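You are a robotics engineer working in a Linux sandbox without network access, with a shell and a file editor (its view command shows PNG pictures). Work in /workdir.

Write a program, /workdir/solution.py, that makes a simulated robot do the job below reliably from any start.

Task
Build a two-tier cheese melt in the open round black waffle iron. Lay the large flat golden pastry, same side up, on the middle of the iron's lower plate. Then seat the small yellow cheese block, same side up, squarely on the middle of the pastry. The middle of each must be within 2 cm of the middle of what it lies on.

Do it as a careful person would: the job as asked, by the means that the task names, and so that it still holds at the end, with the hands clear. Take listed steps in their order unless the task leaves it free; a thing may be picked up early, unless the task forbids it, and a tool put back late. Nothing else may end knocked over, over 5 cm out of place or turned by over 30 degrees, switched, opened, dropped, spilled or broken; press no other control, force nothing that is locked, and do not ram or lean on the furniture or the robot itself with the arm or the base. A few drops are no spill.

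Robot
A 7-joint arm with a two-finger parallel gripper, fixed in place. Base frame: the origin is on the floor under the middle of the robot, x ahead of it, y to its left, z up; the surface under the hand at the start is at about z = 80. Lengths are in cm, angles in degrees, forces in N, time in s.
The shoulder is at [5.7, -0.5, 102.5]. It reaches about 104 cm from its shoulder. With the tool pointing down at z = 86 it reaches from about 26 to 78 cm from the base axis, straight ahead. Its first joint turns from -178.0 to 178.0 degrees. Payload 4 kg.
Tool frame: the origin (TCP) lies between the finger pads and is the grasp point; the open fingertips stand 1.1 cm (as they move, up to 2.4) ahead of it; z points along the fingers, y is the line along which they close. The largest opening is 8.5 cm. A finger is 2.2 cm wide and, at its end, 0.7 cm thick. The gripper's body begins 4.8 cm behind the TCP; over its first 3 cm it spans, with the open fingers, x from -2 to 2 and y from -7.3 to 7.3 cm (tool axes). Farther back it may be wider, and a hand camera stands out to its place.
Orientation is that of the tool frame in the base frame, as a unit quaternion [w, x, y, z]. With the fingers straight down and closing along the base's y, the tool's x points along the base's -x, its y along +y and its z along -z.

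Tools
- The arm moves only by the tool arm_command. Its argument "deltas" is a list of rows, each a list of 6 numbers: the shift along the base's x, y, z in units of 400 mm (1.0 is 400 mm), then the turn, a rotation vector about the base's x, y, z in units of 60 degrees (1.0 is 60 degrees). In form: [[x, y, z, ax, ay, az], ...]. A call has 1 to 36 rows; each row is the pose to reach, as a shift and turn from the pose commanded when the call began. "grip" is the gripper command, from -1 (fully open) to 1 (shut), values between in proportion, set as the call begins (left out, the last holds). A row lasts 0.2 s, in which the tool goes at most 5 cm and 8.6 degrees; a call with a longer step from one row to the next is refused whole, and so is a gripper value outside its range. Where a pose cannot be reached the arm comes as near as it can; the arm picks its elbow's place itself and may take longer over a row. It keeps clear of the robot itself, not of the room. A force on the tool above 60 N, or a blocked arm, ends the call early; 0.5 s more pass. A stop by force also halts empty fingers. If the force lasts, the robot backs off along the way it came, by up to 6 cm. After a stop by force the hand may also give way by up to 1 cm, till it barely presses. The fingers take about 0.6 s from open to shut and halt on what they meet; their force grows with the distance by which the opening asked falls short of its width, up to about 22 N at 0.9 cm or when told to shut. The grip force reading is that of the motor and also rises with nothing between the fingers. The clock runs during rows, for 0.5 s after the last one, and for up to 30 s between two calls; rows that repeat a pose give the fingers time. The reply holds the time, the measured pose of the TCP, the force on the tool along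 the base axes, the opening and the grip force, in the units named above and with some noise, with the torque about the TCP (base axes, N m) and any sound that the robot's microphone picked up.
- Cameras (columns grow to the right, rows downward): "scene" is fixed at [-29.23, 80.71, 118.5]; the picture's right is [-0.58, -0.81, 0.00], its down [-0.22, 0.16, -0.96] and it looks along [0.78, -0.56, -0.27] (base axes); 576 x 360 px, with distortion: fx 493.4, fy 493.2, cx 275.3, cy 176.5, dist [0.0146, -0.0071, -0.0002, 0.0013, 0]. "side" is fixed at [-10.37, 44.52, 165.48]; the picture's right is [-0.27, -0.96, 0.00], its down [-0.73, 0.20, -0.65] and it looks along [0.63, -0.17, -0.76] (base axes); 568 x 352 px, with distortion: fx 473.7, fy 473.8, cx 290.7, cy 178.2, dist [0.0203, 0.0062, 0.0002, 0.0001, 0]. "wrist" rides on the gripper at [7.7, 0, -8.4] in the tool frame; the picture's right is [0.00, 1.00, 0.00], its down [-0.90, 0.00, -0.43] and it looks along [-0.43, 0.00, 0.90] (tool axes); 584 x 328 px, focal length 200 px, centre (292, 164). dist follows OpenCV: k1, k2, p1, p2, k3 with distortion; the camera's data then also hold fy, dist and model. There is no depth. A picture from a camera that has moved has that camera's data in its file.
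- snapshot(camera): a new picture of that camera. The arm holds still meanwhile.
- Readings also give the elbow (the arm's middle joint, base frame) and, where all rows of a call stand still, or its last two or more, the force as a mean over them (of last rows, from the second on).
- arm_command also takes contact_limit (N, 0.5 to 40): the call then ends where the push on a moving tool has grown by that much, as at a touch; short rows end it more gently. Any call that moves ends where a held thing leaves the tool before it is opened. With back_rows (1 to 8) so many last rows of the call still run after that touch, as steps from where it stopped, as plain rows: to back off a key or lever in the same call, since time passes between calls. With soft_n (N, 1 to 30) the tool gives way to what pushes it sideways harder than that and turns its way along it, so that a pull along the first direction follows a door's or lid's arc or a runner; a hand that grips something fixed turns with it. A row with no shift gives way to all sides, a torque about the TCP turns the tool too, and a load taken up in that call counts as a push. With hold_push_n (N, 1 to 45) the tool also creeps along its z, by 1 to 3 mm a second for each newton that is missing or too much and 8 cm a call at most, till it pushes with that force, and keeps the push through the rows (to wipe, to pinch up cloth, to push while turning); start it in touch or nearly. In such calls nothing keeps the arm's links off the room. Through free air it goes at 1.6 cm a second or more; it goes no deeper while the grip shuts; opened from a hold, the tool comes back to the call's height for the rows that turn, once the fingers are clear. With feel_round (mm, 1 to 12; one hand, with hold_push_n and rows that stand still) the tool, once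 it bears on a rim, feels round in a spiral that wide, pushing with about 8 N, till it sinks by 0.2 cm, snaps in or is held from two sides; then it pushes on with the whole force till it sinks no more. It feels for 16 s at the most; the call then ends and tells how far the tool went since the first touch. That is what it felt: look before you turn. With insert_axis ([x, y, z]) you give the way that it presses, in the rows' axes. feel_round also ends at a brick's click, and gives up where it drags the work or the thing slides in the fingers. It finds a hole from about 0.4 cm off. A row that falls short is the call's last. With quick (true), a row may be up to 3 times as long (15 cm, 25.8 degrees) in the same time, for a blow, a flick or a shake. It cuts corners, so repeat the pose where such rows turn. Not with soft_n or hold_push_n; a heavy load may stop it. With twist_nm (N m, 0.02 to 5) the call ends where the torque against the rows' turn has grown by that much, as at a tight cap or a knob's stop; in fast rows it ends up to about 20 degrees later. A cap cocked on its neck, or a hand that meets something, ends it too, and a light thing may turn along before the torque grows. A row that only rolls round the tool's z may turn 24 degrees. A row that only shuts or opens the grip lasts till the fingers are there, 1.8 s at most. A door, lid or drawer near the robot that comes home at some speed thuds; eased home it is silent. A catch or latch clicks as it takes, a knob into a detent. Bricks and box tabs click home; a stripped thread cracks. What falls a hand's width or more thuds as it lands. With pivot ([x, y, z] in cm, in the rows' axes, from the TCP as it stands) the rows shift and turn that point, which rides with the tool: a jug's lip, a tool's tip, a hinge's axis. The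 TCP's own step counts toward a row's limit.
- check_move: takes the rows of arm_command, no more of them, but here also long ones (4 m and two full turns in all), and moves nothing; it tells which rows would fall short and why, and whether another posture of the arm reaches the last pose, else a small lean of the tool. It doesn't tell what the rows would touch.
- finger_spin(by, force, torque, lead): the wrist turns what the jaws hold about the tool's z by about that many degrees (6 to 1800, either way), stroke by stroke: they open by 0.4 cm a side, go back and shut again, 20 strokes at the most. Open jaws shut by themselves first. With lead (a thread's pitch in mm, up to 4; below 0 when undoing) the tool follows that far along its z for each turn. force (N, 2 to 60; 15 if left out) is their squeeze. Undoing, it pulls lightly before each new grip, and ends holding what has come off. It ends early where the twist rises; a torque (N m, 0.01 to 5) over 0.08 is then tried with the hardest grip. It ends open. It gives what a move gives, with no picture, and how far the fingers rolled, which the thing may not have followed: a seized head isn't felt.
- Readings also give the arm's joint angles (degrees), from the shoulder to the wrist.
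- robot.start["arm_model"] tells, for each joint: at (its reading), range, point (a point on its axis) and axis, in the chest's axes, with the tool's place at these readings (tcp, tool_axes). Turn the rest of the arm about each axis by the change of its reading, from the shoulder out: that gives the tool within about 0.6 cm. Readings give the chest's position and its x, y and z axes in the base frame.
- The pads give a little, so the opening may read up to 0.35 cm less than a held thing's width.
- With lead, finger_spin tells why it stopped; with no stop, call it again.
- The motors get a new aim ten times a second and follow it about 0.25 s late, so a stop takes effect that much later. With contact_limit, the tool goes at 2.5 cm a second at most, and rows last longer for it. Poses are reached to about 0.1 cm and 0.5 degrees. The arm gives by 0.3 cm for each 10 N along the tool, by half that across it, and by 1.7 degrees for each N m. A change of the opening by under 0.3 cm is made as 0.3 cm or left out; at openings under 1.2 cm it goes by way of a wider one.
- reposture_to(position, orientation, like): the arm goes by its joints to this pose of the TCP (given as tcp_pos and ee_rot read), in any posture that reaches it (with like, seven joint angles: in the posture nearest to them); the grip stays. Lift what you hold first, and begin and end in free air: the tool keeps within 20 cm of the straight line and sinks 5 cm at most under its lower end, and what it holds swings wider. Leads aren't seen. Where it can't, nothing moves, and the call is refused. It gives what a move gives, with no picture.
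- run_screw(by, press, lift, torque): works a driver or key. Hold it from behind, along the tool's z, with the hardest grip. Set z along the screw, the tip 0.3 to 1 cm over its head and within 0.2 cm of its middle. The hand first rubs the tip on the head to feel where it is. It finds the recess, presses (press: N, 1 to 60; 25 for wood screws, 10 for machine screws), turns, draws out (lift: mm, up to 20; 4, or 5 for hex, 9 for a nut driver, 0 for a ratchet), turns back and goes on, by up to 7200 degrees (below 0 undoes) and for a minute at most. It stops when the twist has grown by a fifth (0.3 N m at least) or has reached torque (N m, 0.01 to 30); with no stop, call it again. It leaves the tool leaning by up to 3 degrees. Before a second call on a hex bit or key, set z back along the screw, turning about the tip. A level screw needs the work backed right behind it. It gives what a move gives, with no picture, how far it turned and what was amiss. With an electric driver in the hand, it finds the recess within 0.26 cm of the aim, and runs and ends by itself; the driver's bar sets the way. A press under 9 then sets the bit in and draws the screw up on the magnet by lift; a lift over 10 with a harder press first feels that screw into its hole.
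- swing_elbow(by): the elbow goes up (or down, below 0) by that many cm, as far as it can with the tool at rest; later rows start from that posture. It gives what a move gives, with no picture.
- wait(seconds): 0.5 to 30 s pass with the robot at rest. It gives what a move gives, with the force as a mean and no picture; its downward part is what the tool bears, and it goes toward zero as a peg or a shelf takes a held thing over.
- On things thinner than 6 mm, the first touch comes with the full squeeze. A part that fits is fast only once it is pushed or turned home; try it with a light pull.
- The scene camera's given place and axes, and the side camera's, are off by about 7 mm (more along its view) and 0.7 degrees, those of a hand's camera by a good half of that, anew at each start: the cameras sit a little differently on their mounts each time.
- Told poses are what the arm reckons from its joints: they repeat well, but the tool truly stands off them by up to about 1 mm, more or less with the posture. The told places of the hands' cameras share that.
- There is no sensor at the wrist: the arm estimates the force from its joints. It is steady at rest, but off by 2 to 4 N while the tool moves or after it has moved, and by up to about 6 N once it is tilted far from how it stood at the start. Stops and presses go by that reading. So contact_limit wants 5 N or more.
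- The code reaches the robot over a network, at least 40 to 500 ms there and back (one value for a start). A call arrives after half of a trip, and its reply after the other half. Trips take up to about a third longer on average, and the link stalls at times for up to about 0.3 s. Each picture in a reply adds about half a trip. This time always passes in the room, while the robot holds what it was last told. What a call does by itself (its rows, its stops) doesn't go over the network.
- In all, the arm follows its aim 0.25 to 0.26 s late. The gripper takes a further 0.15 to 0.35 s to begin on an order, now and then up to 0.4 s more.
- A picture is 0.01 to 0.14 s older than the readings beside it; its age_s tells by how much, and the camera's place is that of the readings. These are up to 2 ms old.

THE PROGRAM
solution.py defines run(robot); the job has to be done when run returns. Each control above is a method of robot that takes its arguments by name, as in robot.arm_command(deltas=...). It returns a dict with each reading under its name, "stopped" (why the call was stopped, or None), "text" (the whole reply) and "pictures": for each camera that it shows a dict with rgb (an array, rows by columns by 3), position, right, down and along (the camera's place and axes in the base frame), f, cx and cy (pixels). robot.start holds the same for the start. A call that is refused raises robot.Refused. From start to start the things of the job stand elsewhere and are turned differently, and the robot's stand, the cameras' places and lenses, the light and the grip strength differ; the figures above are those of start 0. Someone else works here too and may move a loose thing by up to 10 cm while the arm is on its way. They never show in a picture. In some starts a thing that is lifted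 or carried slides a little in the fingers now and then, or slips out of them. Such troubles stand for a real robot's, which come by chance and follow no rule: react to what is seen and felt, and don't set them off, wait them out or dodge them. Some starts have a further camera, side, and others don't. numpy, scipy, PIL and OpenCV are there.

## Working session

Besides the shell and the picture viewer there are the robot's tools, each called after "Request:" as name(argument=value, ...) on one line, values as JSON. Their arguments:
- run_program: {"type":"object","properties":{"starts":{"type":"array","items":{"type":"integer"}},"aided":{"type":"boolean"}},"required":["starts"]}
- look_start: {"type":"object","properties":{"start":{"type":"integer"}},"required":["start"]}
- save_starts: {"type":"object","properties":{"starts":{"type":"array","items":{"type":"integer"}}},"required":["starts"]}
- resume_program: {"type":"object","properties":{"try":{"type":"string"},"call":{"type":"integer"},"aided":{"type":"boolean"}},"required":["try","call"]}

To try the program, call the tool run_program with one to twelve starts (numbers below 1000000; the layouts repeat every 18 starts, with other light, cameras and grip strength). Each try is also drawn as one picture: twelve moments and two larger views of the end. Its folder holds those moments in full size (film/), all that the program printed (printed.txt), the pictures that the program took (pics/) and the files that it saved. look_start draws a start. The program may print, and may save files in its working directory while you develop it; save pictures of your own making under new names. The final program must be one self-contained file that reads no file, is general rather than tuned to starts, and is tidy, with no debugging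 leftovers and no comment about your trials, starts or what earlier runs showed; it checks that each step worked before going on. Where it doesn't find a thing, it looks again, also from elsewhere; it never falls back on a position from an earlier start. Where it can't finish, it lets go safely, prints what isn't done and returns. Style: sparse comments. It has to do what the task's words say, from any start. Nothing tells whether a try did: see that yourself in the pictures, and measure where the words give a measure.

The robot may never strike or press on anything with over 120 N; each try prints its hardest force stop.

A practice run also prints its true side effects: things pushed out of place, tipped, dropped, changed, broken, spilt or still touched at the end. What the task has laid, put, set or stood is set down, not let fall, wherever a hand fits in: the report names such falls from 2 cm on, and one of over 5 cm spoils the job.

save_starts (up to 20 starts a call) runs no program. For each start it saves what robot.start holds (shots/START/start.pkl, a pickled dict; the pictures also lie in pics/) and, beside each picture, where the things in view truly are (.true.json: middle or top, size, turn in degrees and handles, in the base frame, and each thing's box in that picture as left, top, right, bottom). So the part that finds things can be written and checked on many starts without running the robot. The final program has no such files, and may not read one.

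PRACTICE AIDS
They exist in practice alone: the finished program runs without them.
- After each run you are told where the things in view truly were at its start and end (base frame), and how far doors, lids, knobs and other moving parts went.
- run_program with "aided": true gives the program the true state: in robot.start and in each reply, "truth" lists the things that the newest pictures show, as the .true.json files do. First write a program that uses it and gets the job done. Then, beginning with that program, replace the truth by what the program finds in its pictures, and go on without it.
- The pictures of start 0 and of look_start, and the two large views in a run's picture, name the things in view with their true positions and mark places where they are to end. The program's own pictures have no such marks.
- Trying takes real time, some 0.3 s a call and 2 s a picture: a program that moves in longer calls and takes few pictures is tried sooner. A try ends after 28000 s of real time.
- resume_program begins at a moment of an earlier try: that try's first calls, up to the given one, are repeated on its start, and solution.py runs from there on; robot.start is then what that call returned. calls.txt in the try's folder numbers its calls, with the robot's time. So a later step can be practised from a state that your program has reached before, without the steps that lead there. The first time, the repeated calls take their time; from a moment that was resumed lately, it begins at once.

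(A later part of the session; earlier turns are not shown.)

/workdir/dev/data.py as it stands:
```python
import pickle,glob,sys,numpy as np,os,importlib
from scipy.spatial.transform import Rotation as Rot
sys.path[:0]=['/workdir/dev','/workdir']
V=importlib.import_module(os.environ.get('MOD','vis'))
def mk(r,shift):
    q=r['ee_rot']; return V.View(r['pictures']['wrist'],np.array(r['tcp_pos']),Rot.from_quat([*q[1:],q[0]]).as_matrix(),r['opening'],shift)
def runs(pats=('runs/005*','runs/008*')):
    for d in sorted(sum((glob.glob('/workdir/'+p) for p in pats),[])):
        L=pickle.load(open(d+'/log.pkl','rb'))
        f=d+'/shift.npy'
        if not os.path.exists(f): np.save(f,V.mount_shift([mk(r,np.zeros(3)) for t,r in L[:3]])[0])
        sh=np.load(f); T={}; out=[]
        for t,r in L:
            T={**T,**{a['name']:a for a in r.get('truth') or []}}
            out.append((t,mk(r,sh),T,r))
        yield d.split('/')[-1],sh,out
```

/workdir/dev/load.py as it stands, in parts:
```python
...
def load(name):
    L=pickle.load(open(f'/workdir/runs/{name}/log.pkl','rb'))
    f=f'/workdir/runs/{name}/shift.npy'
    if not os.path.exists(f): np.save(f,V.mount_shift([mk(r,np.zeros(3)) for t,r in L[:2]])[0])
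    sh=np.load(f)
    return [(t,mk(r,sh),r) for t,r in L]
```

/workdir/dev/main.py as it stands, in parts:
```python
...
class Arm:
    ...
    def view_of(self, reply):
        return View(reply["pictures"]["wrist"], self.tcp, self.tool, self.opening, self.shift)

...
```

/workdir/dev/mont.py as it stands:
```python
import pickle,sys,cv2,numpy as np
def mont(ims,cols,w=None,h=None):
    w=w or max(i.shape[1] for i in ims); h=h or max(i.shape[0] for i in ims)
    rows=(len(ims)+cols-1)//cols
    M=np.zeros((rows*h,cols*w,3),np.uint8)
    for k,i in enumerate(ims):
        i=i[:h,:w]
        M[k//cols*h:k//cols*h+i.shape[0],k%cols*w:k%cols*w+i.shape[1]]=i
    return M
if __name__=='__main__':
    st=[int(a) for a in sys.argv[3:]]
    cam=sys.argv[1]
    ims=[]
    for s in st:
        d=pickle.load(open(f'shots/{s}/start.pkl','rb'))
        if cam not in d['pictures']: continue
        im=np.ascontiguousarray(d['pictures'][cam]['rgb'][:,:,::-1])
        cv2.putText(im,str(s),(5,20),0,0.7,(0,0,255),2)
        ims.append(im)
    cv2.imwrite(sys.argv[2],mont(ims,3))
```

Request:
save_starts(starts=[220,221,222,223,224,225,226,227,228,229,230,231,232,233,234,235,236,237,238,239])

```text
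shots/220: start.pkl, pics/000_scene.true.json, pics/000_wrist.true.json, pics/000_side.true.json
shots/221: start.pkl, pics/000_scene.true.json, pics/000_wrist.true.json, pics/000_side.true.json
shots/222: start.pkl, pics/000_scene.true.json, pics/000_wrist.true.json, pics/000_side.true.json
shots/223: start.pkl, pics/000_scene.true.json, pics/000_wrist.true.json, pics/000_side.true.json
shots/224: start.pkl, pics/000_scene.true.json, pics/000_wrist.true.json, pics/000_side.true.json
shots/225: start.pkl, pics/000_scene.true.json, pics/000_wrist.true.json, pics/000_side.true.json
shots/226: start.pkl, pics/000_scene.true.json, pics/000_wrist.true.json, pics/000_side.true.json
shots/227: start.pkl, pics/000_scene.true.json, pics/000_wrist.true.json, pics/000_side.true.json
shots/228: start.pkl, pics/000_scene.true.json, pics/000_wrist.true.json, pics/000_side.true.json
shots/229: start.pkl, pics/000_scene.true.json, pics/000_wrist.true.json, pics/000_side.true.json
shots/230: start.pkl, pics/000_scene.true.json, pics/000_wrist.true.json, pics/000_side.true.json
shots/231: start.pkl, pics/000_scene.true.json, pics/000_wrist.true.json, pics/000_side.true.json
shots/232: start.pkl, pics/000_scene.true.json, pics/000_wrist.true.json, pics/000_side.true.json
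shots/233: start.pkl, pics/000_scene.true.json, pics/000_wrist.true.json, pics/000_side.true.json
shots/234: start.pkl, pics/000_scene.true.json, pics/000_wrist.true.json, pics/000_side.true.json
shots/235: start.pkl, pics/000_scene.true.json, pics/000_wrist.true.json, pics/000_side.true.json
shots/236: start.pkl, pics/000_scene.true.json, pics/000_wrist.true.json, pics/000_side.true.json
shots/237: start.pkl, pics/000_scene.true.json, pics/000_wrist.true.json, pics/000_side.true.json
shots/238: start.pkl, pics/000_scene.true.json, pics/000_wrist.true.json, pics/000_side.true.json
shots/239: start.pkl, pics/000_scene.true.json, pics/000_wrist.true.json, pics/000_side.true.json
```

Request:
save_starts(starts=[240,241,242,243,244,245,246,247,248,249,250,251,252,253,254,255,256,257,258,259])

```text
shots/240: start.pkl, pics/000_scene.true.json, pics/000_wrist.true.json, pics/000_side.true.json
shots/241: start.pkl, pics/000_scene.true.json, pics/000_wrist.true.json, pics/000_side.true.json
shots/242: start.pkl, pics/000_scene.true.json, pics/000_wrist.true.json, pics/000_side.true.json
shots/243: start.pkl, pics/000_scene.true.json, pics/000_wrist.true.json, pics/000_side.true.json
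shots/244: start.pkl, pics/000_scene.true.json, pics/000_wrist.true.json, pics/000_side.true.json
shots/245: start.pkl, pics/000_scene.true.json, pics/000_wrist.true.json, pics/000_side.true.json
shots/246: start.pkl, pics/000_scene.true.json, pics/000_wrist.true.json, pics/000_side.true.json
shots/247: start.pkl, pics/000_scene.true.json, pics/000_wrist.true.json, pics/000_side.true.json
shots/248: start.pkl, pics/000_scene.true.json, pics/000_wrist.true.json, pics/000_side.true.json
shots/249: start.pkl, pics/000_scene.true.json, pics/000_wrist.true.json, pics/000_side.true.json
shots/250: start.pkl, pics/000_scene.true.json, pics/000_wrist.true.json, pics/000_side.true.json
shots/251: start.pkl, pics/000_scene.true.json, pics/000_wrist.true.json, pics/000_side.true.json
shots/252: start.pkl, pics/000_scene.true.json, pics/000_wrist.true.json, pics/000_side.true.json
shots/253: start.pkl, pics/000_scene.true.json, pics/000_wrist.true.json, pics/000_side.true.json
shots/254: start.pkl, pics/000_scene.true.json, pics/000_wrist.true.json, pics/000_side.true.json
shots/255: start.pkl, pics/000_scene.true.json, pics/000_wrist.true.json, pics/000_side.true.json
shots/256: start.pkl, pics/000_scene.true.json, pics/000_wrist.true.json, pics/000_side.true.json
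shots/257: start.pkl, pics/000_scene.true.json, pics/000_wrist.true.json, pics/000_side.true.json
shots/258: start.pkl, pics/000_scene.true.json, pics/000_wrist.true.json, pics/000_side.true.json
shots/259: start.pkl, pics/000_scene.true.json, pics/000_wrist.true.json, pics/000_side.true.json
```

Request:
save_starts(starts=[260,261,262,263,264,265,266,267,268,269,270,271,272,273,274,275,276,277,278,279])

```text
shots/260: start.pkl, pics/000_scene.true.json, pics/000_wrist.true.json, pics/000_side.true.json
shots/261: start.pkl, pics/000_scene.true.json, pics/000_wrist.true.json, pics/000_side.true.json
shots/262: start.pkl, pics/000_scene.true.json, pics/000_wrist.true.json, pics/000_side.true.json
shots/263: start.pkl, pics/000_scene.true.json, pics/000_wrist.true.json, pics/000_side.true.json
shots/264: start.pkl, pics/000_scene.true.json, pics/000_wrist.true.json, pics/000_side.true.json
shots/265: start.pkl, pics/000_scene.true.json, pics/000_wrist.true.json, pics/000_side.true.json
shots/266: start.pkl, pics/000_scene.true.json, pics/000_wrist.true.json, pics/000_side.true.json
shots/267: start.pkl, pics/000_scene.true.json, pics/000_wrist.true.json, pics/000_side.true.json
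shots/268: start.pkl, pics/000_scene.true.json, pics/000_wrist.true.json, pics/000_side.true.json
shots/269: start.pkl, pics/000_scene.true.json, pics/000_wrist.true.json, pics/000_side.true.json
shots/270: start.pkl, pics/000_scene.true.json, pics/000_wrist.true.json, pics/000_side.true.json
shots/271: start.pkl, pics/000_scene.true.json, pics/000_wrist.true.json, pics/000_side.true.json
shots/272: start.pkl, pics/000_scene.true.json, pics/000_wrist.true.json, pics/000_side.true.json
shots/273: start.pkl, pics/000_scene.true.json, pics/000_wrist.true.json, pics/000_side.true.json
shots/274: start.pkl, pics/000_scene.true.json, pics/000_wrist.true.json, pics/000_side.true.json
shots/275: start.pkl, pics/000_scene.true.json, pics/000_wrist.true.json, pics/000_side.true.json
shots/276: start.pkl, pics/000_scene.true.json, pics/000_wrist.true.json, pics/000_side.true.json
shots/277: start.pkl, pics/000_scene.true.json, pics/000_wrist.true.json, pics/000_side.true.json
shots/278: start.pkl, pics/000_scene.true.json, pics/000_wrist.true.json, pics/000_side.true.json
shots/279: start.pkl, pics/000_scene.true.json, pics/000_wrist.true.json, pics/000_side.true.json
```

```bash
cd /workdir; ls shots | wc -l; ls runs | tail -4; diff dev/main_v2.py dev/main.py; cd dev; cat > ev_starts.py <<'EOF'
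import os; os.environ['MOD']='main'
from data import *
import json,cv2
from mont import mont
np.set_printoptions(precision=2,suppress=True,linewidth=170)
rows=[];ims=[]
for d in sorted(glob.glob('/workdir/shots/*'),key=lambda d:int(d.split('/')[-1])):
    r=pickle.load(open(d+'/start.pkl','rb')); n=int(d.split('/')[-1])
    rgb=r['pictures']['wrist']['rgb']; t=np.log(rgb.astype(float)+35); cast=np.median(t-t[...,1:2],axis=(0,1))
    rows.append((n,*r['tcp_pos'],r['opening'],*r['ee_rot'],cast[0],cast[2],np.median(rgb),(rgb.max(2)>=254).mean()))
    im=cv2.resize(rgb[...,::-1],(292,164)); cv2.putText(im,str(n),(3,15),0,.5,(0,0,255),2); ims.append(im)
R=np.array(rows)
print('min',R.min(0)); print('max',R.max(0))
for l in range(18):
    q=R[R[:,0]%18==l]; print(l,q[:,1:4].min(0),q[:,1:4].max(0))
o=np.argsort(R[:,-1])
print(R[o[-8:]][:,[0,9,10,11,12]]); print(R[np.argsort(R[:,11])[:5]][:,[0,9,10,11,12]])
w=np.argsort(R[:,9]-R[:,10]); print(R[w[:4]][:,[0,9,10,11,12]],R[w[-6:]][:,[0,9,10,11,12]])
sel=list(o[-12:])+list(np.argsort(R[:,11])[:6])+list(w[:6])+list(w[-6:])
cv2.imwrite('/tmp/a.png',mont([ims[k] for k in sel],6))
EOF
python3 ev_starts.py
```

```text
116
020_start37
021_start45
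022_start45
023_start45
260c260
<               symmetry=180, opening=8.5, closing=(6.5, 6.05, 5.58), squeezes=(5.27, 4.96), held_width=5.7, tip_gap=0.15)
---
>               symmetry=180, opening=8.5, closing=(6.5, 6.05, 5.58), squeezes=(5.27, 4.96), held_width=6.0, tip_gap=0.15)
405c405
< MAX_OPENING = 8.5
---
> MAX_OPENING, PAD_HALF_WIDTH = 8.5, 1.1
503,505c503,506
<     tilt = np.radians(lean)
<     tip_drop = tip_length(food.held_width) * np.cos(tilt) + 1.1 * np.sin(tilt)
<     return Stance(pose.centre, yaw, lean).back((tip_drop + food.tip_gap - food.size[2] / 2) / np.cos(tilt))
---
>     """Puts the lowest point of the pads beside the food's middle, so that it stays balanced if it slides."""
>     stance = Stance(pose.centre - (food.size[2] / 2 - food.tip_gap) * UP, yaw, lean)
>     lowest = np.array([-PAD_HALF_WIDTH if lean else 0.0, 0.0, tip_length(food.held_width)])
>     return stance.to(stance.tcp - stance.tool @ lowest)
min [  0.    -4.1   -2.22 103.01   8.5   -0.    -0.     1.    -0.    -0.04  -0.1   49.     0.  ]
max [279.    52.02  45.96 113.94   8.53   0.     0.     1.     0.     0.12   0.03 124.     0.12]
0 [  5.69   4.63 104.3 ] [ 47.59  37.19 112.65]
1 [ -4.1   16.48 103.88] [ 51.46  45.15 111.67]
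2 [ 10.66   1.82 103.4 ] [ 42.6   40.93 110.94]
3 [  0.17  17.19 103.19] [ 36.68  45.92 113.83]
4 [ 24.74  -2.22 109.28] [ 45.9   35.57 113.74]
5 [  7.65  19.89 104.59] [ 47.28  36.84 112.76]
6 [  0.32   2.39 103.55] [ 45.92  42.55 112.32]
7 [  6.22  -0.07 103.01] [ 44.17  42.74 112.48]
8 [  3.09   1.73 103.68] [ 50.64  42.29 112.26]
9 [  4.63   6.62 105.49] [ 45.49  44.49 113.65]
10 [ 16.97   3.48 103.79] [ 45.84  42.78 112.06]
11 [  9.74  20.79 103.51] [ 47.65  44.33 108.03]
12 [  5.68   4.58 105.1 ] [ 45.81  41.79 111.36]
13 [  1.83   9.13 106.54] [ 45.05  41.47 112.52]
14 [  0.18  11.7  103.1 ] [ 44.44  45.96 113.27]
15 [ 15.55   8.54 108.25] [ 52.02  39.23 113.06]
16 [ 13.57  25.07 105.35] [ 48.15  44.15 112.27]
17 [ 10.93   7.71 105.25] [ 41.57  35.94 113.94]
[[226.     0.01  -0.04  92.     0.06]
 [214.     0.06  -0.04  83.     0.06]
 [272.    -0.01  -0.01  89.     0.07]
 [227.     0.01  -0.06 114.     0.07]
 [263.     0.    -0.04  78.     0.07]
 [260.     0.04  -0.08 124.     0.1 ]
 [  0.     0.05  -0.04  87.     0.11]
 [248.     0.03  -0.1  123.     0.12]]
[[ 13.    -0.02   0.    49.     0.  ]
 [240.     0.04  -0.07  55.     0.  ]
 [205.     0.    -0.03  56.     0.  ]
 [ 33.     0.05  -0.08  56.     0.  ]
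 [252.     0.     0.    59.     0.  ]]
[[  9.    -0.03   0.03  87.     0.01]
 [277.    -0.02   0.01  67.     0.  ]
 [251.    -0.03   0.    86.     0.02]
 [  1.    -0.03   0.    94.     0.01]] [[243.     0.05  -0.09  86.     0.01]
 [  8.     0.07  -0.09  69.     0.  ]
 [206.     0.07  -0.09  77.     0.06]
 [213.     0.08  -0.1   85.     0.02]
 [209.     0.09  -0.1   70.     0.01]
 [278.     0.12  -0.1   67.     0.  ]]
```

View /tmp/a.png

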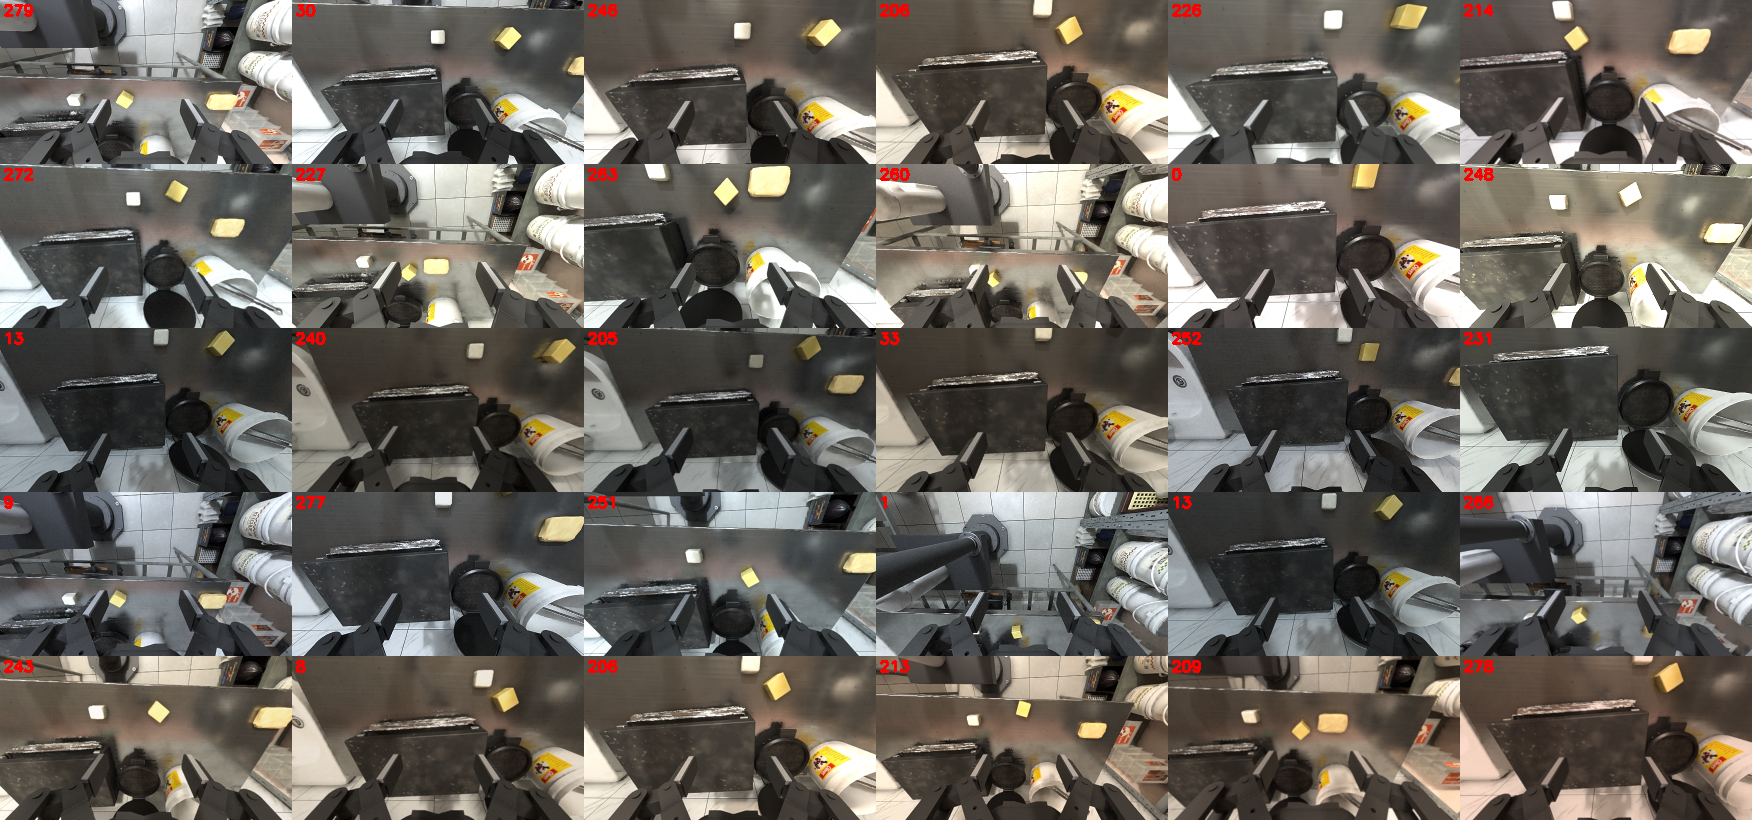

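```bash
cd /workdir; ls; ls dev; wc -l dev/main.py; cat dev/main.py
```

```text
dev
pics
runs
shots
solution.py
start0
a.png
b.png
c.png
cal.py
ch.py
collect1.py
collect2.py
d.png
data.py
e.png
ev_col.py
ev_food.py
ev_hand.py
ev_held.py
ev_heldc.py
ev_hue.py
ev_iron.py
ev_pail.py
ev_plan.py
ev_starts.py
exp_grip.py
exp_look.py
exp_slip.py
f.png
geo.py
i.txt
lg.sh
load.py
main.py
main_v1.py
main_v2.py
mont.py
q.py
rect.py
showlog.py
tr.py
vis.py
wrap.py
949 dev/main.py
"""Build the cheese melt: pastry onto the waffle iron's lower plate, cheese block onto the pastry.

Lengths are in cm, angles in degrees, forces in N.
"""
from dataclasses import dataclass, replace

import cv2
import numpy as np
from scipy.ndimage import map_coordinates
from scipy.spatial.transform import Rotation

COUNTER_Z = 80.0
UP = np.array([0.0, 0.0, 1.0])


def unit(angle):
    a = np.radians(angle)
    return np.stack([np.cos(a), np.sin(a), np.zeros_like(a)], -1)


def wrap(angle, period=360):
    return (angle + period / 2) % period - period / 2


def apart(a, b):
    """Horizontal distance."""
    return np.linalg.norm((a - b)[..., :2], axis=-1)


def grid(*axes):
    return np.stack(np.meshgrid(*axes, indexing="ij"), -1).reshape(-1, len(axes))


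# ---------------------------------------------------------------- hand camera

def tip_length(opening):
    """How far the fingertips stand ahead of the TCP."""
    return np.interp(opening, [0.0, 3.0, 4.5, 6.0, 7.0, 8.5], [2.4, 2.3, 2.15, 1.85, 1.6, 1.1])


def hand_parts(opening):
    """Convex pieces of the gripper, in the tool frame."""
    half, tip = opening / 2, tip_length(opening)
    parts = [grid((-3.7, 3.7), (-4.3, 4.3), (-9.0, -8.2)), grid((-2.0, 2.0), (-4.3, 4.3), (-8.2, -6.5))]
    for side in (-1, 1):
        pad = grid((-1.2, 1.2), side * np.array([half, half + 0.8]), (tip, tip - 3.8))
        joint = grid((-1.5, 1.5), side * np.array([half, half + 1.7]), (tip - 3.8, tip - 5.0))
        link = grid((-2.0, 2.0), side * np.array([half * 0.6, half + 3.1]), (tip - 6.0, -8.5))
        parts += [np.vstack([pad, joint]), np.vstack([joint, link])]
    return parts


class View:
    """A hand-camera picture; shift corrects the camera's told place, in the tool frame."""

    def __init__(self, picture, tcp, tool, opening, shift):
        self.tcp, self.tool = tcp, tool
        self.origin = np.asarray(picture["position"]) + tool @ shift
        self.axes = np.array([picture[k] for k in ("right", "down", "along")])
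        self.f = picture["f"]
        self.middle = np.array([picture["cx"], picture["cy"]]) - 0.5
        rgb = cv2.GaussianBlur(picture["rgb"].astype(np.float32), (0, 0), 0.7)
        self.grey = np.log(rgb.mean(2) + 8)
        tones = np.log(rgb + 35)
        tones -= np.median(tones - tones[..., 1:2], axis=(0, 1))
        self.yellow = tones[..., :2].min(2) - tones[..., 2]
        self.lemon = self.yellow - np.abs(tones[..., 0] - tones[..., 1])
        hand = np.zeros(self.grey.shape, np.uint8)
        for part in hand_parts(opening):
            cv2.fillConvexPoly(hand, cv2.convexHull(self.project(tcp + part @ tool.T).astype(np.int32)), 1)
        self.free = 1.0 - cv2.dilate(hand, np.ones((3, 3), np.uint8))

    def hide(self, points):
        """Ignore what lies behind the convex body with these corners."""
        cv2.fillConvexPoly(self.free, cv2.convexHull(self.project(points).astype(np.int32)), 0)
        self.free = cv2.erode(self.free, np.ones((3, 3), np.uint8))

    def project(self, points):
        local = (points - self.origin) @ self.axes.T
        return local[..., :2] / np.maximum(local[..., 2:], 0.5) * self.f + self.middle

    def scale(self, point):
        """Pixels per cm at this point."""
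        return self.f / np.linalg.norm(point - self.origin)

    def ground(self, pixels, z):
        """Where the rays through these pixels meet the level z."""
        flat = (pixels - self.middle) / self.f
        rays = np.concatenate([flat, np.ones_like(flat[..., :1])], -1) @ self.axes
        return self.origin + rays * (z - self.origin[2]) / np.minimum(rays[..., 2:], -1e-3)

    @staticmethod
    def read(image, pixels):
        return map_coordinates(image, [pixels[..., 1], pixels[..., 0]], order=1, mode="nearest")

    def shows(self, pixels):
        return map_coordinates(self.free, [pixels[..., 1], pixels[..., 0]], order=0) > 0.5


def mount_shift(views):
    """The camera's offset on its mount, from the light strips on the open finger pads."""
    x, (y0, y1), (z0, z1), gap = 1.1, (4.36, 4.91), (-2.68, 0.8), 0.09
    pairs = []
    for side in (-1, 1):
        for z in np.linspace(z0 + 0.25, z1 - 0.25, 12):
            pairs += [[(x, side * (y + k * gap), z) for k in (way, -way)] for y, way in ((y0, 1), (y1, -1))]
        for y in np.linspace(y0 + 0.15, y1 - 0.15, 4):
            pairs += [[(x, side * y, z + k * 1.5 * gap) for k in (way, -way)] for z, way in ((z0, 1), (z1, -1))]
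    pairs = np.array(pairs)
    best = np.zeros(3)
    for step, count in ((0.1, 15), (0.04, 3), (0.015, 3)):
        shifts = best + grid(*[np.arange(-count, count + 1) * step] * 3)
        score = 0
        for view in views:
            grey = view.read(view.grey, view.project(view.tcp + (pairs - shifts[:, None, None]) @ view.tool.T))
            score += np.tanh((grey[..., 0] - grey[..., 1]) / 0.35).mean(1) / len(views)
        best = shifts[score.argmax()]
    return best, score.max()


# ---------------------------------------------------------------- waffle iron

PLATE_Z = COUNTER_Z + 4.1
RIM_CIRCLES = ((9.35, 4.9), (8.7, 5.6), (8.1, 5.0))  # radius, height over the counter
RIM_TOP = COUNTER_Z + 5.8
LID_BACK, LID_HEIGHT, LID_RADIUS, LID_LEAN = 8.3, 15.0, 9.3, 6.0


@dataclass
class Iron:
    """Middle of the lower plate's top, and the direction from there to the lid."""
    centre: np.ndarray
    heading: float

    def at(self, ahead, left, z):
        place = self.centre + ahead * unit(self.heading) + left * unit(self.heading + 90)
        return np.array([place[0], place[1], z])

    def ahead(self, point):
        return (point - self.centre) @ unit(self.heading)

    def left(self, point):
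        return (point - self.centre) @ unit(self.heading + 90)


def masked_mean(values, shown, least):
    return (values * shown).sum(-1) / np.maximum(shown.sum(-1), least * shown.shape[-1])


def lid_score(view, places, band):
    """How well a dark upright disc before a light wall fits each (x, y, heading)."""
    back, left = unit(places[:, 2]), unit(places[:, 2] + 90)
    rise = UP * np.cos(np.radians(LID_LEAN)) - back * np.sin(np.radians(LID_LEAN))
    centre = np.c_[places[:, :2], np.full(len(places), COUNTER_Z + LID_HEIGHT)] + LID_BACK * back
    turn = unit(np.arange(5, 360, 10.0))
    spokes = turn[:, :1] * left[:, None] + turn[:, 1:2] * rise[:, None]
    core, inner, outer = (view.project(centre[:, None] + r * spokes)
                          for r in (LID_RADIUS / 2, LID_RADIUS - band, LID_RADIUS + band))
    inside = np.maximum(view.read(view.grey, inner), view.read(view.grey, core))
    contrast = np.tanh((view.read(view.grey, outer) - inside) / 0.8)
    return masked_mean(contrast, view.shows(outer) & view.shows(inner), 0.55)


def rim_score(view, places):
    """How well the plate's rim circles fit each (x, y)."""
    spokes, tangents = unit(np.arange(0, 360, 5.0)), unit(np.arange(90, 450, 5.0))
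    score = 0
    for radius, height in RIM_CIRCLES:
        ring = np.c_[places[:, :2], np.full(len(places), COUNTER_Z + height)][:, None] + radius * spokes
        pixels = view.project(ring)
        along = view.project(ring + 0.1 * tangents) - pixels
        along /= np.linalg.norm(along, axis=-1, keepdims=True) + 1e-9
        across, lengthwise = (np.tanh(np.abs(view.read(view.grey, pixels + d) - view.read(view.grey, pixels - d)) / 0.15)
                              for d in (along[..., ::-1] * (1, -1), along))
        score += masked_mean(across - lengthwise, view.shows(pixels), 0.5)
    return score / len(RIM_CIRCLES)


def spot_iron(view):
    """The iron's rough place, from its open lid, or None."""
    places = grid(np.arange(-15, 55, 1.5), np.arange(-45, 45, 1.5), np.arange(-45, 46, 15.0))
    places[:, :2] += view.origin[:2]
    scores = lid_score(view, places, 1.5)
    places = places[scores.argmax()] + grid(np.arange(-3, 3.1, 0.5), np.arange(-4, 4.1, 0.5), np.arange(-20, 21, 4.0))
    scores = lid_score(view, places, 0.6)
    x, y, heading = places[scores.argmax()]
    return Iron(np.array([x, y, PLATE_Z]), heading) if scores.max() > 0.55 else None


def refine_iron(view, iron, reach=3.0, turn=True):
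    """The iron's exact place, from its rim, or None."""
    place = iron.centre[:2]
    for span, step in ((reach, 0.2), (0.2, 0.04)):
        places = place + grid(*[np.arange(-span, span + step / 2, step)] * 2)
        scores = rim_score(view, places)
        place = places[scores.argmax()]
    if scores.max() < 0.25:
        return None
    heading = iron.heading
    if turn:
        places = grid(place[:1], place[1:], heading + np.arange(-25, 25.1, 0.5))
        heading = places[lid_score(view, places, 0.3).argmax(), 2]
    return Iron(np.array([*place, PLATE_Z]), heading)


# ---------------------------------------------------------------- pail

PAIL_FOOT, PAIL_RADIUS, PAIL_TOP = 8.3, 9.4, COUNTER_Z + 15.0


def pail_score(view, places, band):
    """How well a white wall, from a foot on the counter up to a shaded mouth, fits each (x, y)."""
    towards = np.degrees(np.arctan2(*(view.origin[:2] - places).T[::-1]))
    spokes = unit(towards[:, None] + np.arange(-80, 81, 8.0))
    score = 0
    for radius, z, outward in ((PAIL_FOOT, COUNTER_Z, band), (PAIL_RADIUS - 0.6, PAIL_TOP, -band)):
        centre = np.c_[places, np.full(len(places), z)][:, None]
        wall, beyond = (view.project(centre + r * spokes) for r in (radius - outward, radius + outward))
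        contrast = np.tanh((view.read(view.grey, wall) - view.read(view.grey, beyond)) / 0.3)
        score += masked_mean(contrast, view.shows(wall) & view.shows(beyond), 0.6) / 2
    return score


def spot_pail(view, iron):
    """The middle of a pail that stands near the iron, or None."""
    places = iron.centre[:2] + grid(np.arange(-25, 15, 1.0), np.arange(-45, 45, 1.0))
    places = places[apart(places, iron.centre[:2]) > 16]
    places = places[pail_score(view, places, 1.0).argmax()] + grid(*[np.arange(-1.5, 1.6, 0.2)] * 2)
    scores = pail_score(view, places, 0.5)
    return np.array([*places[scores.argmax()], COUNTER_Z]) if scores.max() > 0.62 else None


# ---------------------------------------------------------------- food

def slab(size, corner, edge):
    """Vertices of a block with rounded corners and bevelled edges."""
    half = np.array(size) / 2
    arc = unit(np.linspace(0, 90, 4))[:, :2]
    layers = [np.c_[half[:2] - corner + (corner - inset) * arc, np.full(4, z)]
              for inset, z in ((edge, half[2]), (0, half[2] - edge))]
    return (np.vstack(layers)[:, None] * grid(*[(-1, 1)] * 3)).reshape(-1, 3)


@dataclass(frozen=True, eq=False)
class Food:
    name: str
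    size: tuple
    shape: np.ndarray
    roughness: float  # how far its outline departs from the shape
    lemon: tuple      # range of its yellowness, less its orange tint
    symmetry: float   # turn between the ways to grip it
    opening: float    # jaws round it
    closing: tuple    # openings that lead to the first grip
    squeezes: tuple   # further openings, while the grip is not firm
    held_width: float
    tip_gap: float    # fingertips over its underside


PASTRY = Food("pastry", (11.0, 7.0, 2.2), slab((11.0, 7.0, 2.2), 1.6, 0.6), roughness=0.22, lemon=(0.07, 0.26),
              symmetry=180, opening=8.5, closing=(6.5, 6.05, 5.58), squeezes=(5.27, 4.96), held_width=6.0, tip_gap=0.15)
CHEESE = Food("cheese block", (5.0, 4.5, 3.5), slab((5.0, 4.5, 3.5), 0.25, 0.2), roughness=0.15, lemon=(0.205, 0.5),
              symmetry=90, opening=7.0, closing=(4.7,), squeezes=(4.2, 3.89), held_width=4.5, tip_gap=0.6)

# How far a fit may stray from its guess: x, y, z, then turns about the food's own axes.
FLAT = np.array([5.0, 5.0, 0.01, 0.1, 0.1, 45.0])
ASKEW = np.array([5.0, 5.0, 3.0, 20.0, 20.0, 45.0])
IN_HAND = np.array([0.5, 0.5, 0.4, 6.0, 6.0, 3.0])


@dataclass
class Pose:
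    centre: np.ndarray
    turn: np.ndarray
    fit: float = 0.0

    @classmethod
    def flat(cls, centre, yaw):
        return cls(np.array(centre, float), Rotation.from_euler("z", yaw, degrees=True).as_matrix())

    @property
    def yaw(self):
        return np.degrees(np.arctan2(self.turn[1, 0], self.turn[0, 0]))

    def place(self, points):
        return self.centre + points @ self.turn.T

    def local(self, points):
        return (points - self.centre) @ self.turn


def outline(view, food, pose, count=72):
    """Points spread along the food's silhouette: in its own frame, as pixels, and their outward normals."""
    pixels = view.project(pose.place(food.shape))
    first = cv2.convexHull(pixels.astype(np.float32), returnPoints=False)[:, 0]
    second = np.roll(first, -1)
    sides = pixels[second] - pixels[first]
    lengths = np.linalg.norm(sides, axis=1) + 1e-9
    ends = np.cumsum(lengths)
    marks = (np.arange(count) + 0.5) / count * ends[-1]
    k = np.searchsorted(ends, marks)
    share = ((ends[k] - marks) / lengths[k])[:, None]
    points = share * food.shape[first[k]] + (1 - share) * food.shape[second[k]]
    return points, view.project(pose.place(points)), sides[k, ::-1] / lengths[k, None] * (1, -1)


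def edges_near(view, food, pose, reach):
    """The steepest fall in yellowness within reach of each visible silhouette point."""
    points, pixels, normals = outline(view, food, pose)
    span = 1.5 + reach * view.scale(pose.centre)
    offsets = np.arange(-span, span, 0.25)
    probes = pixels[:, None] + offsets[:, None] * normals[:, None]
    across = 1.5 * normals[:, None]
    fall = view.read(view.yellow, probes - across) - view.read(view.yellow, probes + across)
    best = (fall * view.shows(probes) * (1 - 0.5 * (offsets / span) ** 2)).argmax(1)
    rows = np.arange(len(pixels))
    shown = view.shows(pixels) & view.shows(pixels + 3 * normals)
    found = shown & (fall[rows, best] > 0.03) & (best > 0) & (best < len(offsets) - 1)
    return points[found], probes[rows, best][found], normals[found], shown.mean()


def fit_food(view, food, guess, slack=FLAT, reaches=(1.5, 1.5, 1.0, 0.5, 0.25), least=0.55):
    """Fit the food's silhouette. The result's fit, 0 to 1, is the share of it that lies on edges."""
    def posed(v):
        step = v[:6] * slack
        return Pose(guess.centre + step[:3], guess.turn @ Rotation.from_rotvec(step[3:], degrees=True).as_matrix())

    def misses(v):
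        bloom = 0.5 + 0.5 * v[6]
        return (normals * (view.project(posed(v).place(points)) - pixels)).sum(1) + bloom

    v = np.zeros(7)
    for reach in reaches:
        points, pixels, normals, shown = edges_near(view, food, posed(v), reach)
        miss = misses(v)
        slopes = np.array([misses(v + nudge) - miss for nudge in 1e-3 * np.eye(7)]).T / 1e-3
< truncated lines 382-647 >
... in SURVEY_POINTS:
            point = np.array([x, y, SURVEY_Z])
            goal = Stance(point, min(0, azimuth(point) - 15))
            if self.iron is None:
                self.arm.move(self.arm.stance.at_height(max(self.arm.tcp[2], SURVEY_Z - 3)), goal)
            else:
                self.travel(goal)
            yield self.look()

    def find_iron(self):
        for view in self.survey():
            rough = spot_iron(view)
            if rough is None:
                continue
            over = Stance(rough.at(-11, 0, SURVEY_Z - 9), rough.heading)
            if self.iron is None:
                self.arm.move(over.to(rough.at(-16, 0, SURVEY_Z - 3)), over)
            else:
                self.iron = rough
                self.travel(over)
            exact = refine_iron(self.look(), spot_iron(self.view) or rough)
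            if exact is not None:
                self.iron = exact
                self.note_pail()
                return
        raise Unfinished("the waffle iron was not found")

    def note_pail(self):
        pail = spot_pail(self.view, self.iron)
        if pail is not None:
            self.pail = pail

    def supports(self, food):
        levels = [(PLATE_Z, lambda p: self.iron is not None and apart(p, self.iron.centre) < 7.0),
                  (COUNTER_Z, lambda p: apart(p, SHOULDER) < 100 and p[0] > 12)]
        pastry = self.poses[PASTRY]
        if food is CHEESE and pastry is not None:
            top = pastry.centre[2] - PASTRY.size[2] / 2 + PASTRY_TOP
            levels.insert(0, (top, lambda p: (np.abs(pastry.local(p)[:2]) < np.array(PASTRY.size[:2]) / 2).all()))
        return levels

    def spot(self, food, shunned=()):
        """The food's pose in the newest view, or None."""
        for pose in spot_food(self.view, food, self.supports(food), self.poses[food]):
            if all(apart(pose.centre, place) > 3 for place in shunned):
                self.poses[food] = pose
                return pose
        return None

    def find(self, food, shunned):
        for _ in self.survey():
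            if self.spot(food, shunned):
                return
        shunned.clear()
        if not self.spot(food):
            raise Unfinished(f"the {food.name} was not found")

    def inspect(self):
        """Look into the iron and judge both tiers."""
        for _ in range(2):
            self.travel(Stance(self.iron.at(-2, 0, PLATE_Z + 16), self.iron.heading))
            iron = refine_iron(self.look(), self.iron, turn=False)
            if iron is not None:
                self.iron = iron
                break
            self.find_iron()
        self.placed = {PASTRY: False, CHEESE: False}
        pastry = self.spot(PASTRY)
        if pastry and self.lies_on(PASTRY, pastry, self.iron.centre):
            self.placed[PASTRY] = True
            cheese = self.spot(CHEESE)
            top = np.array([*pastry.centre[:2], PLATE_Z + PASTRY_TOP])
            self.placed[CHEESE] = bool(cheese and self.lies_on(CHEESE, cheese, top)
                                       and abs(wrap(cheese.yaw - pastry.yaw, 90)) < 14)

    @staticmethod
    def lies_on(food, pose, middle):
        return apart(pose.centre, middle) < TOLERANCE and abs(pose.centre[2] - food.size[2] / 2 - middle[2]) < 1.0

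    # Moving

    def route(self, goal, z):
        """Stances at height z that lead to goal without passing near the back of the counter."""
        now, iron = self.arm.stance, self.iron
        if apart(now.tcp, goal.tcp) < 11 and abs(now.yaw - goal.yaw) < 40 and abs(iron.left(now.tcp) - iron.left(goal.tcp)) < 5:
            return []
        return [s.to(iron.at(LANE, iron.left(s.tcp), z)) for s in (now, goal) if iron.ahead(s.tcp) > LANE]

    def travel(self, goal):
        """Take the empty hand to goal."""
        now = self.arm.stance
        floor = (PLATE_Z + 13 if apart(now.tcp, self.iron.centre) < 14 else COUNTER_Z + 11)
        rise = [now.raised(floor - now.tcp[2])] if now.tcp[2] < floor - 1 else []
        lane = self.route(goal, float(np.clip(goal.tcp[2], COUNTER_Z + 14, COUNTER_Z + 20)))
        return self.arm.move(*rise, *lane, goal)

    # Picking up

    def choose_grasp(self, food, blocked):
        """The grasp with the most room that has not been blocked before."""
        pose, now = self.poses[food], self.arm.stance
        options = []
        for cost, grasp in grasps(food, pose):
            cost += max(crowding(food, grasp.raised(h), self.iron, self.pail) for h in np.linspace(0, HOVER, 5))
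            cost += 25 * clutter(self.view, food, pose, grasp) + abs(grasp.yaw - now.yaw) / 150
            options.append((cost + 5 * sum(grasp.is_like(other) for other in blocked), grasp))
        if not options:
            raise Unfinished(f"the {food.name} is out of reach")
        return min(options, key=lambda option: option[0])[1]

    def aim(self, food, blocked):
        """Hover over the food till the best grasp settles; None if the food is not seen there."""
        grasp = None
        for _ in range(3):
            choice = self.choose_grasp(food, blocked)
            if grasp and choice.is_like(grasp):
                break
            grasp = choice
            self.travel(grasp.raised(HOVER))
            self.look()
            if not self.spot(food):
                return None
        return grasp

    def descend(self, food, grasp, blocked):
        """Bring the open fingers round the food, looking on the way; False if it moved or the way is blocked."""
        arm = self.arm
        arm.grip(food.opening)
        for height, drift in ((5.0, 1.5), (0.0, 0.8)):
            pose = self.poses[food]
            grasp = grasp_stance(food, pose, grasp.yaw + wrap(pose.yaw - grasp.yaw, food.symmetry), grasp.lean)
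            goal = grasp.raised(height)
            arm.move(grasp.raised(max(height, 3.5)), goal, step=0.5, contact_limit=6)
            if arm.tcp[2] > goal.tcp[2] + 0.25:
                arm.move(goal, step=0.2, contact_limit=6)
            self.look()
            there = apart(self.poses[food].centre, pose.centre) < drift if self.spot(food) else has_colour(self.view, food, pose)
            if not there:
                return False
            if np.linalg.norm(arm.tcp - goal.tcp) > 0.8:
                blocked.append(grasp)
                return False
        return True

    def grip_force(self):
        """A reading that may be low is taken thrice, since it is noisy and dips for a moment in a slide."""
        readings = [self.arm.grip_force]
        while readings[0] < FIRM_GRIP + 0.6 and len(readings) < 3:
            self.arm.rest()
            readings.append(self.arm.grip_force)
        return np.median(readings)

    def squeeze(self):
        """Close by steps till the grip is firm; tell whether anything is held."""
        while self.grip_force() < FIRM_GRIP and self.squeezes:
            self.arm.grip(self.squeezes.pop(0))
        return self.arm.grip_force > 2.0

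    def pick_up(self, food):
        arm = self.arm
        shunned, blocked = [], []
        if self.poses[food] is None:
            self.find(food, shunned)
        for _ in range(10):
            expected = self.poses[food].centre
            grasp = self.aim(food, blocked)
            if grasp is None:
                shunned.append(expected)
                self.find(food, shunned)
            elif self.descend(food, grasp, blocked):
                for opening in food.closing:
                    arm.grip(opening)
                self.squeezes = list(food.squeezes)
                if self.squeeze():
                    pose, grasp = self.poses[food], arm.stance
                    squared = Pose.flat(pose.centre, grasp.yaw + 90 * round((pose.yaw - grasp.yaw) / 90))
                    self.hold = Pose((pose.centre - grasp.tcp) @ grasp.tool * (1, 0, 1), grasp.tool.T @ squared.turn)
                    self.held, self.taken_at = food, grasp
                    return
                arm.grip(food.opening)
        raise Unfinished(f"the {food.name} could not be gripped")

    # Carrying and setting down

    def still_held(self):
        force = self.grip_force()
        if force > FIRM_GRIP or force > 0.9 and self.squeeze():
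            return True
        self.held = None
        return False

    def carry(self, *stances, step=3.0):
        """Move with the held food; False once it is lost."""
        for goal in stances:
            for _ in range(3):
                arrived = self.arm.move(goal, step=step)
                if not self.still_held():
                    return False
                if arrived:
                    break
            else:
                raise Unfinished(f"the way with the {self.held.name} is blocked or out of reach")
        return True

    def held_pose(self):
        """Where the newest view shows the held food; it may have slid in the fingers."""
        arm, food = self.arm, self.held
        guess = Pose(arm.tcp + arm.tool @ self.hold.centre, arm.tool @ self.hold.turn)
        squeezed = replace(food, shape=food.shape * (1, food.held_width / food.size[1], 1))
        pose = fit_food(self.view, squeezed, guess, IN_HAND, (1.0, 0.6, 0.3), least=0.35)
        return pose if pose.fit > FAIR_FIT else guess

    def target(self, food, hanging):
        """The middle and direction of what the held food is to lie on, from the newest view, or None."""
        self.view.hide(hanging.place(food.shape))
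        iron = refine_iron(self.view, self.iron, turn=False)
        if iron is None:
            return None
        self.iron = iron
        if food is PASTRY:
            return iron.centre, iron.heading
        pastry = fit_food(self.view, PASTRY, self.poses[PASTRY], least=0.25)
        if pastry.fit < FAIR_FIT or apart(pastry.centre, iron.centre) > TOLERANCE + 0.4:
            return None
        if apart(pastry.centre, self.poses[PASTRY].centre) > 0.5:
            self.poses[PASTRY] = pastry
        return self.goal(food)

    def goal(self, food):
        if food is PASTRY:
            return self.iron.centre, self.iron.heading
        pastry = self.poses[PASTRY]
        return np.array([*pastry.centre[:2], PLATE_Z + PASTRY_TOP]), self.iron.heading + wrap(pastry.yaw - self.iron.heading, 90)

    def seat(self, middle, heading, offset):
        """The stance that rests the held food on middle. A leaning hand leans away from the lid."""
        lean = round(self.taken_at.lean)
        stance = Stance(middle, heading - 180, lean) if lean > 10 else Stance(middle, heading)
        tcp = middle - stance.tool @ offset
        tcp[2] = middle[2] + self.held.size[2] / 2 - (stance.tool @ self.hold.centre)[2] + 0.05
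        return stance.to(tcp)

    def lower(self, seat):
        """Ease the held food down till it rests, and let go."""
        arm, food = self.arm, self.held
        arm.move(seat.at_height(arm.tcp[2]), step=1.0)
        for rise, step in ((1.3, 0.5), (1.3, 0.25), (0.0, 0.15)):
            if arm.tcp[2] > seat.tcp[2] + rise + 0.15:
                arm.move(seat.at_height(seat.tcp[2] + rise), step=step, contact_limit=5)
        if arm.tcp[2] > seat.tcp[2] + 0.9:
            arm.move(seat, step=0.15, contact_limit=5)
        arm.grip(food.opening)
        self.held = None

    def put_back(self):
        spot = self.taken_at
        z = max(self.arm.tcp[2], spot.tcp[2] + 2)
        if self.carry(self.arm.stance.at_height(z), *self.route(spot, z), spot.at_height(z)):
            self.lower(spot)

    def deliver(self, food):
        """Carry the held food into the iron and set it down; False if it is lost on the way."""
        arm, iron = self.arm, self.iron
        seat = self.seat(*self.goal(food), self.hold.centre)
        clear_z = seat.tcp[2] + (3.4 if food is PASTRY else 2.3)
        start = arm.stance
        if not self.carry(start.raised(1.5), step=0.75):
            return False
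        if apart(start.tcp, iron.centre) < 13 and abs(start.yaw - seat.yaw) < 100:
            path = [start.at_height(max(clear_z, arm.tcp[2]))]
        else:
            z = start.tcp[2] + CARRY_LIFT
            gate = seat.to(iron.at(LANE + 1, 0, z))
            path = [start.raised(CARRY_LIFT), *self.route(gate.to(iron.at(LANE, 0, z)), z), gate, gate.to(iron.at(LANE + 3, 0, clear_z))]
        if not self.carry(*path):
            return False
        for short in (5.0, 0.0):
            if short and len(path) == 1:
                continue
            if not self.carry(seat.to(seat.tcp - short * unit(iron.heading)).at_height(clear_z), step=2.5):
                return False
            self.look()
            hanging = self.held_pose()
            target = self.target(food, hanging)
            if target is not None:
                seat = self.seat(*target, (hanging.centre - arm.tcp) @ arm.tool)
        if target is None:
            self.put_back()
            return True
        if not self.still_held():
            return False
        self.lower(seat)
        self.poses[food] = Pose.flat(target[0] + food.size[2] / 2 * UP, target[1])
        return True

    def transfer(self, food):
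        for _ in range(10):
            self.pick_up(food)
            if self.deliver(food):
                return
            print(f"The {food.name} slipped out of the fingers; picking it up again.")
            self.arm.grip(MAX_OPENING)
            self.withdraw()
            self.look()
            self.find(food, [])
        raise Unfinished(f"the {food.name} keeps slipping out of the fingers")

    def withdraw(self):
        now = self.arm.stance
        self.arm.move(now.raised(np.clip(SURVEY_Z - 16 - now.tcp[2], 0, HOVER)), step=2.0)

    def build(self):
        self.calibrate()
        for food in (PASTRY, CHEESE):
            self.spot(food)
        self.find_iron()
        for _ in range(7):
            food = next((f for f in (PASTRY, CHEESE) if not self.placed[f]), None)
            if food is None:
                return
            self.transfer(food)
            self.withdraw()
            self.inspect()
        if not all(self.placed.values()):
            raise Unfinished("the tiers would not stay centred")

    def stand_clear(self):
        if self.held is not None:
            try:
                self.put_back()
            except Unfinished:
                self.lower(self.arm.stance.at_height(self.taken_at.tcp[2]))
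        self.arm.grip(MAX_OPENING)
        if self.iron is not None:
            self.travel(Stance(self.iron.at(-12, 0, SURVEY_Z - 10), self.iron.heading))


def run(robot):
    job = Job(robot)
    try:
        job.build()
    except (Unfinished, robot.Refused) as reason:
        print(f"Stopped: {reason}.")
    try:
        job.stand_clear()
    except robot.Refused as reason:
        print(f"Could not stand clear: {reason}.")
    for food, done in job.placed.items():
        print(f"The {food.name} is {'in place' if done else 'NOT in place'}.")
```

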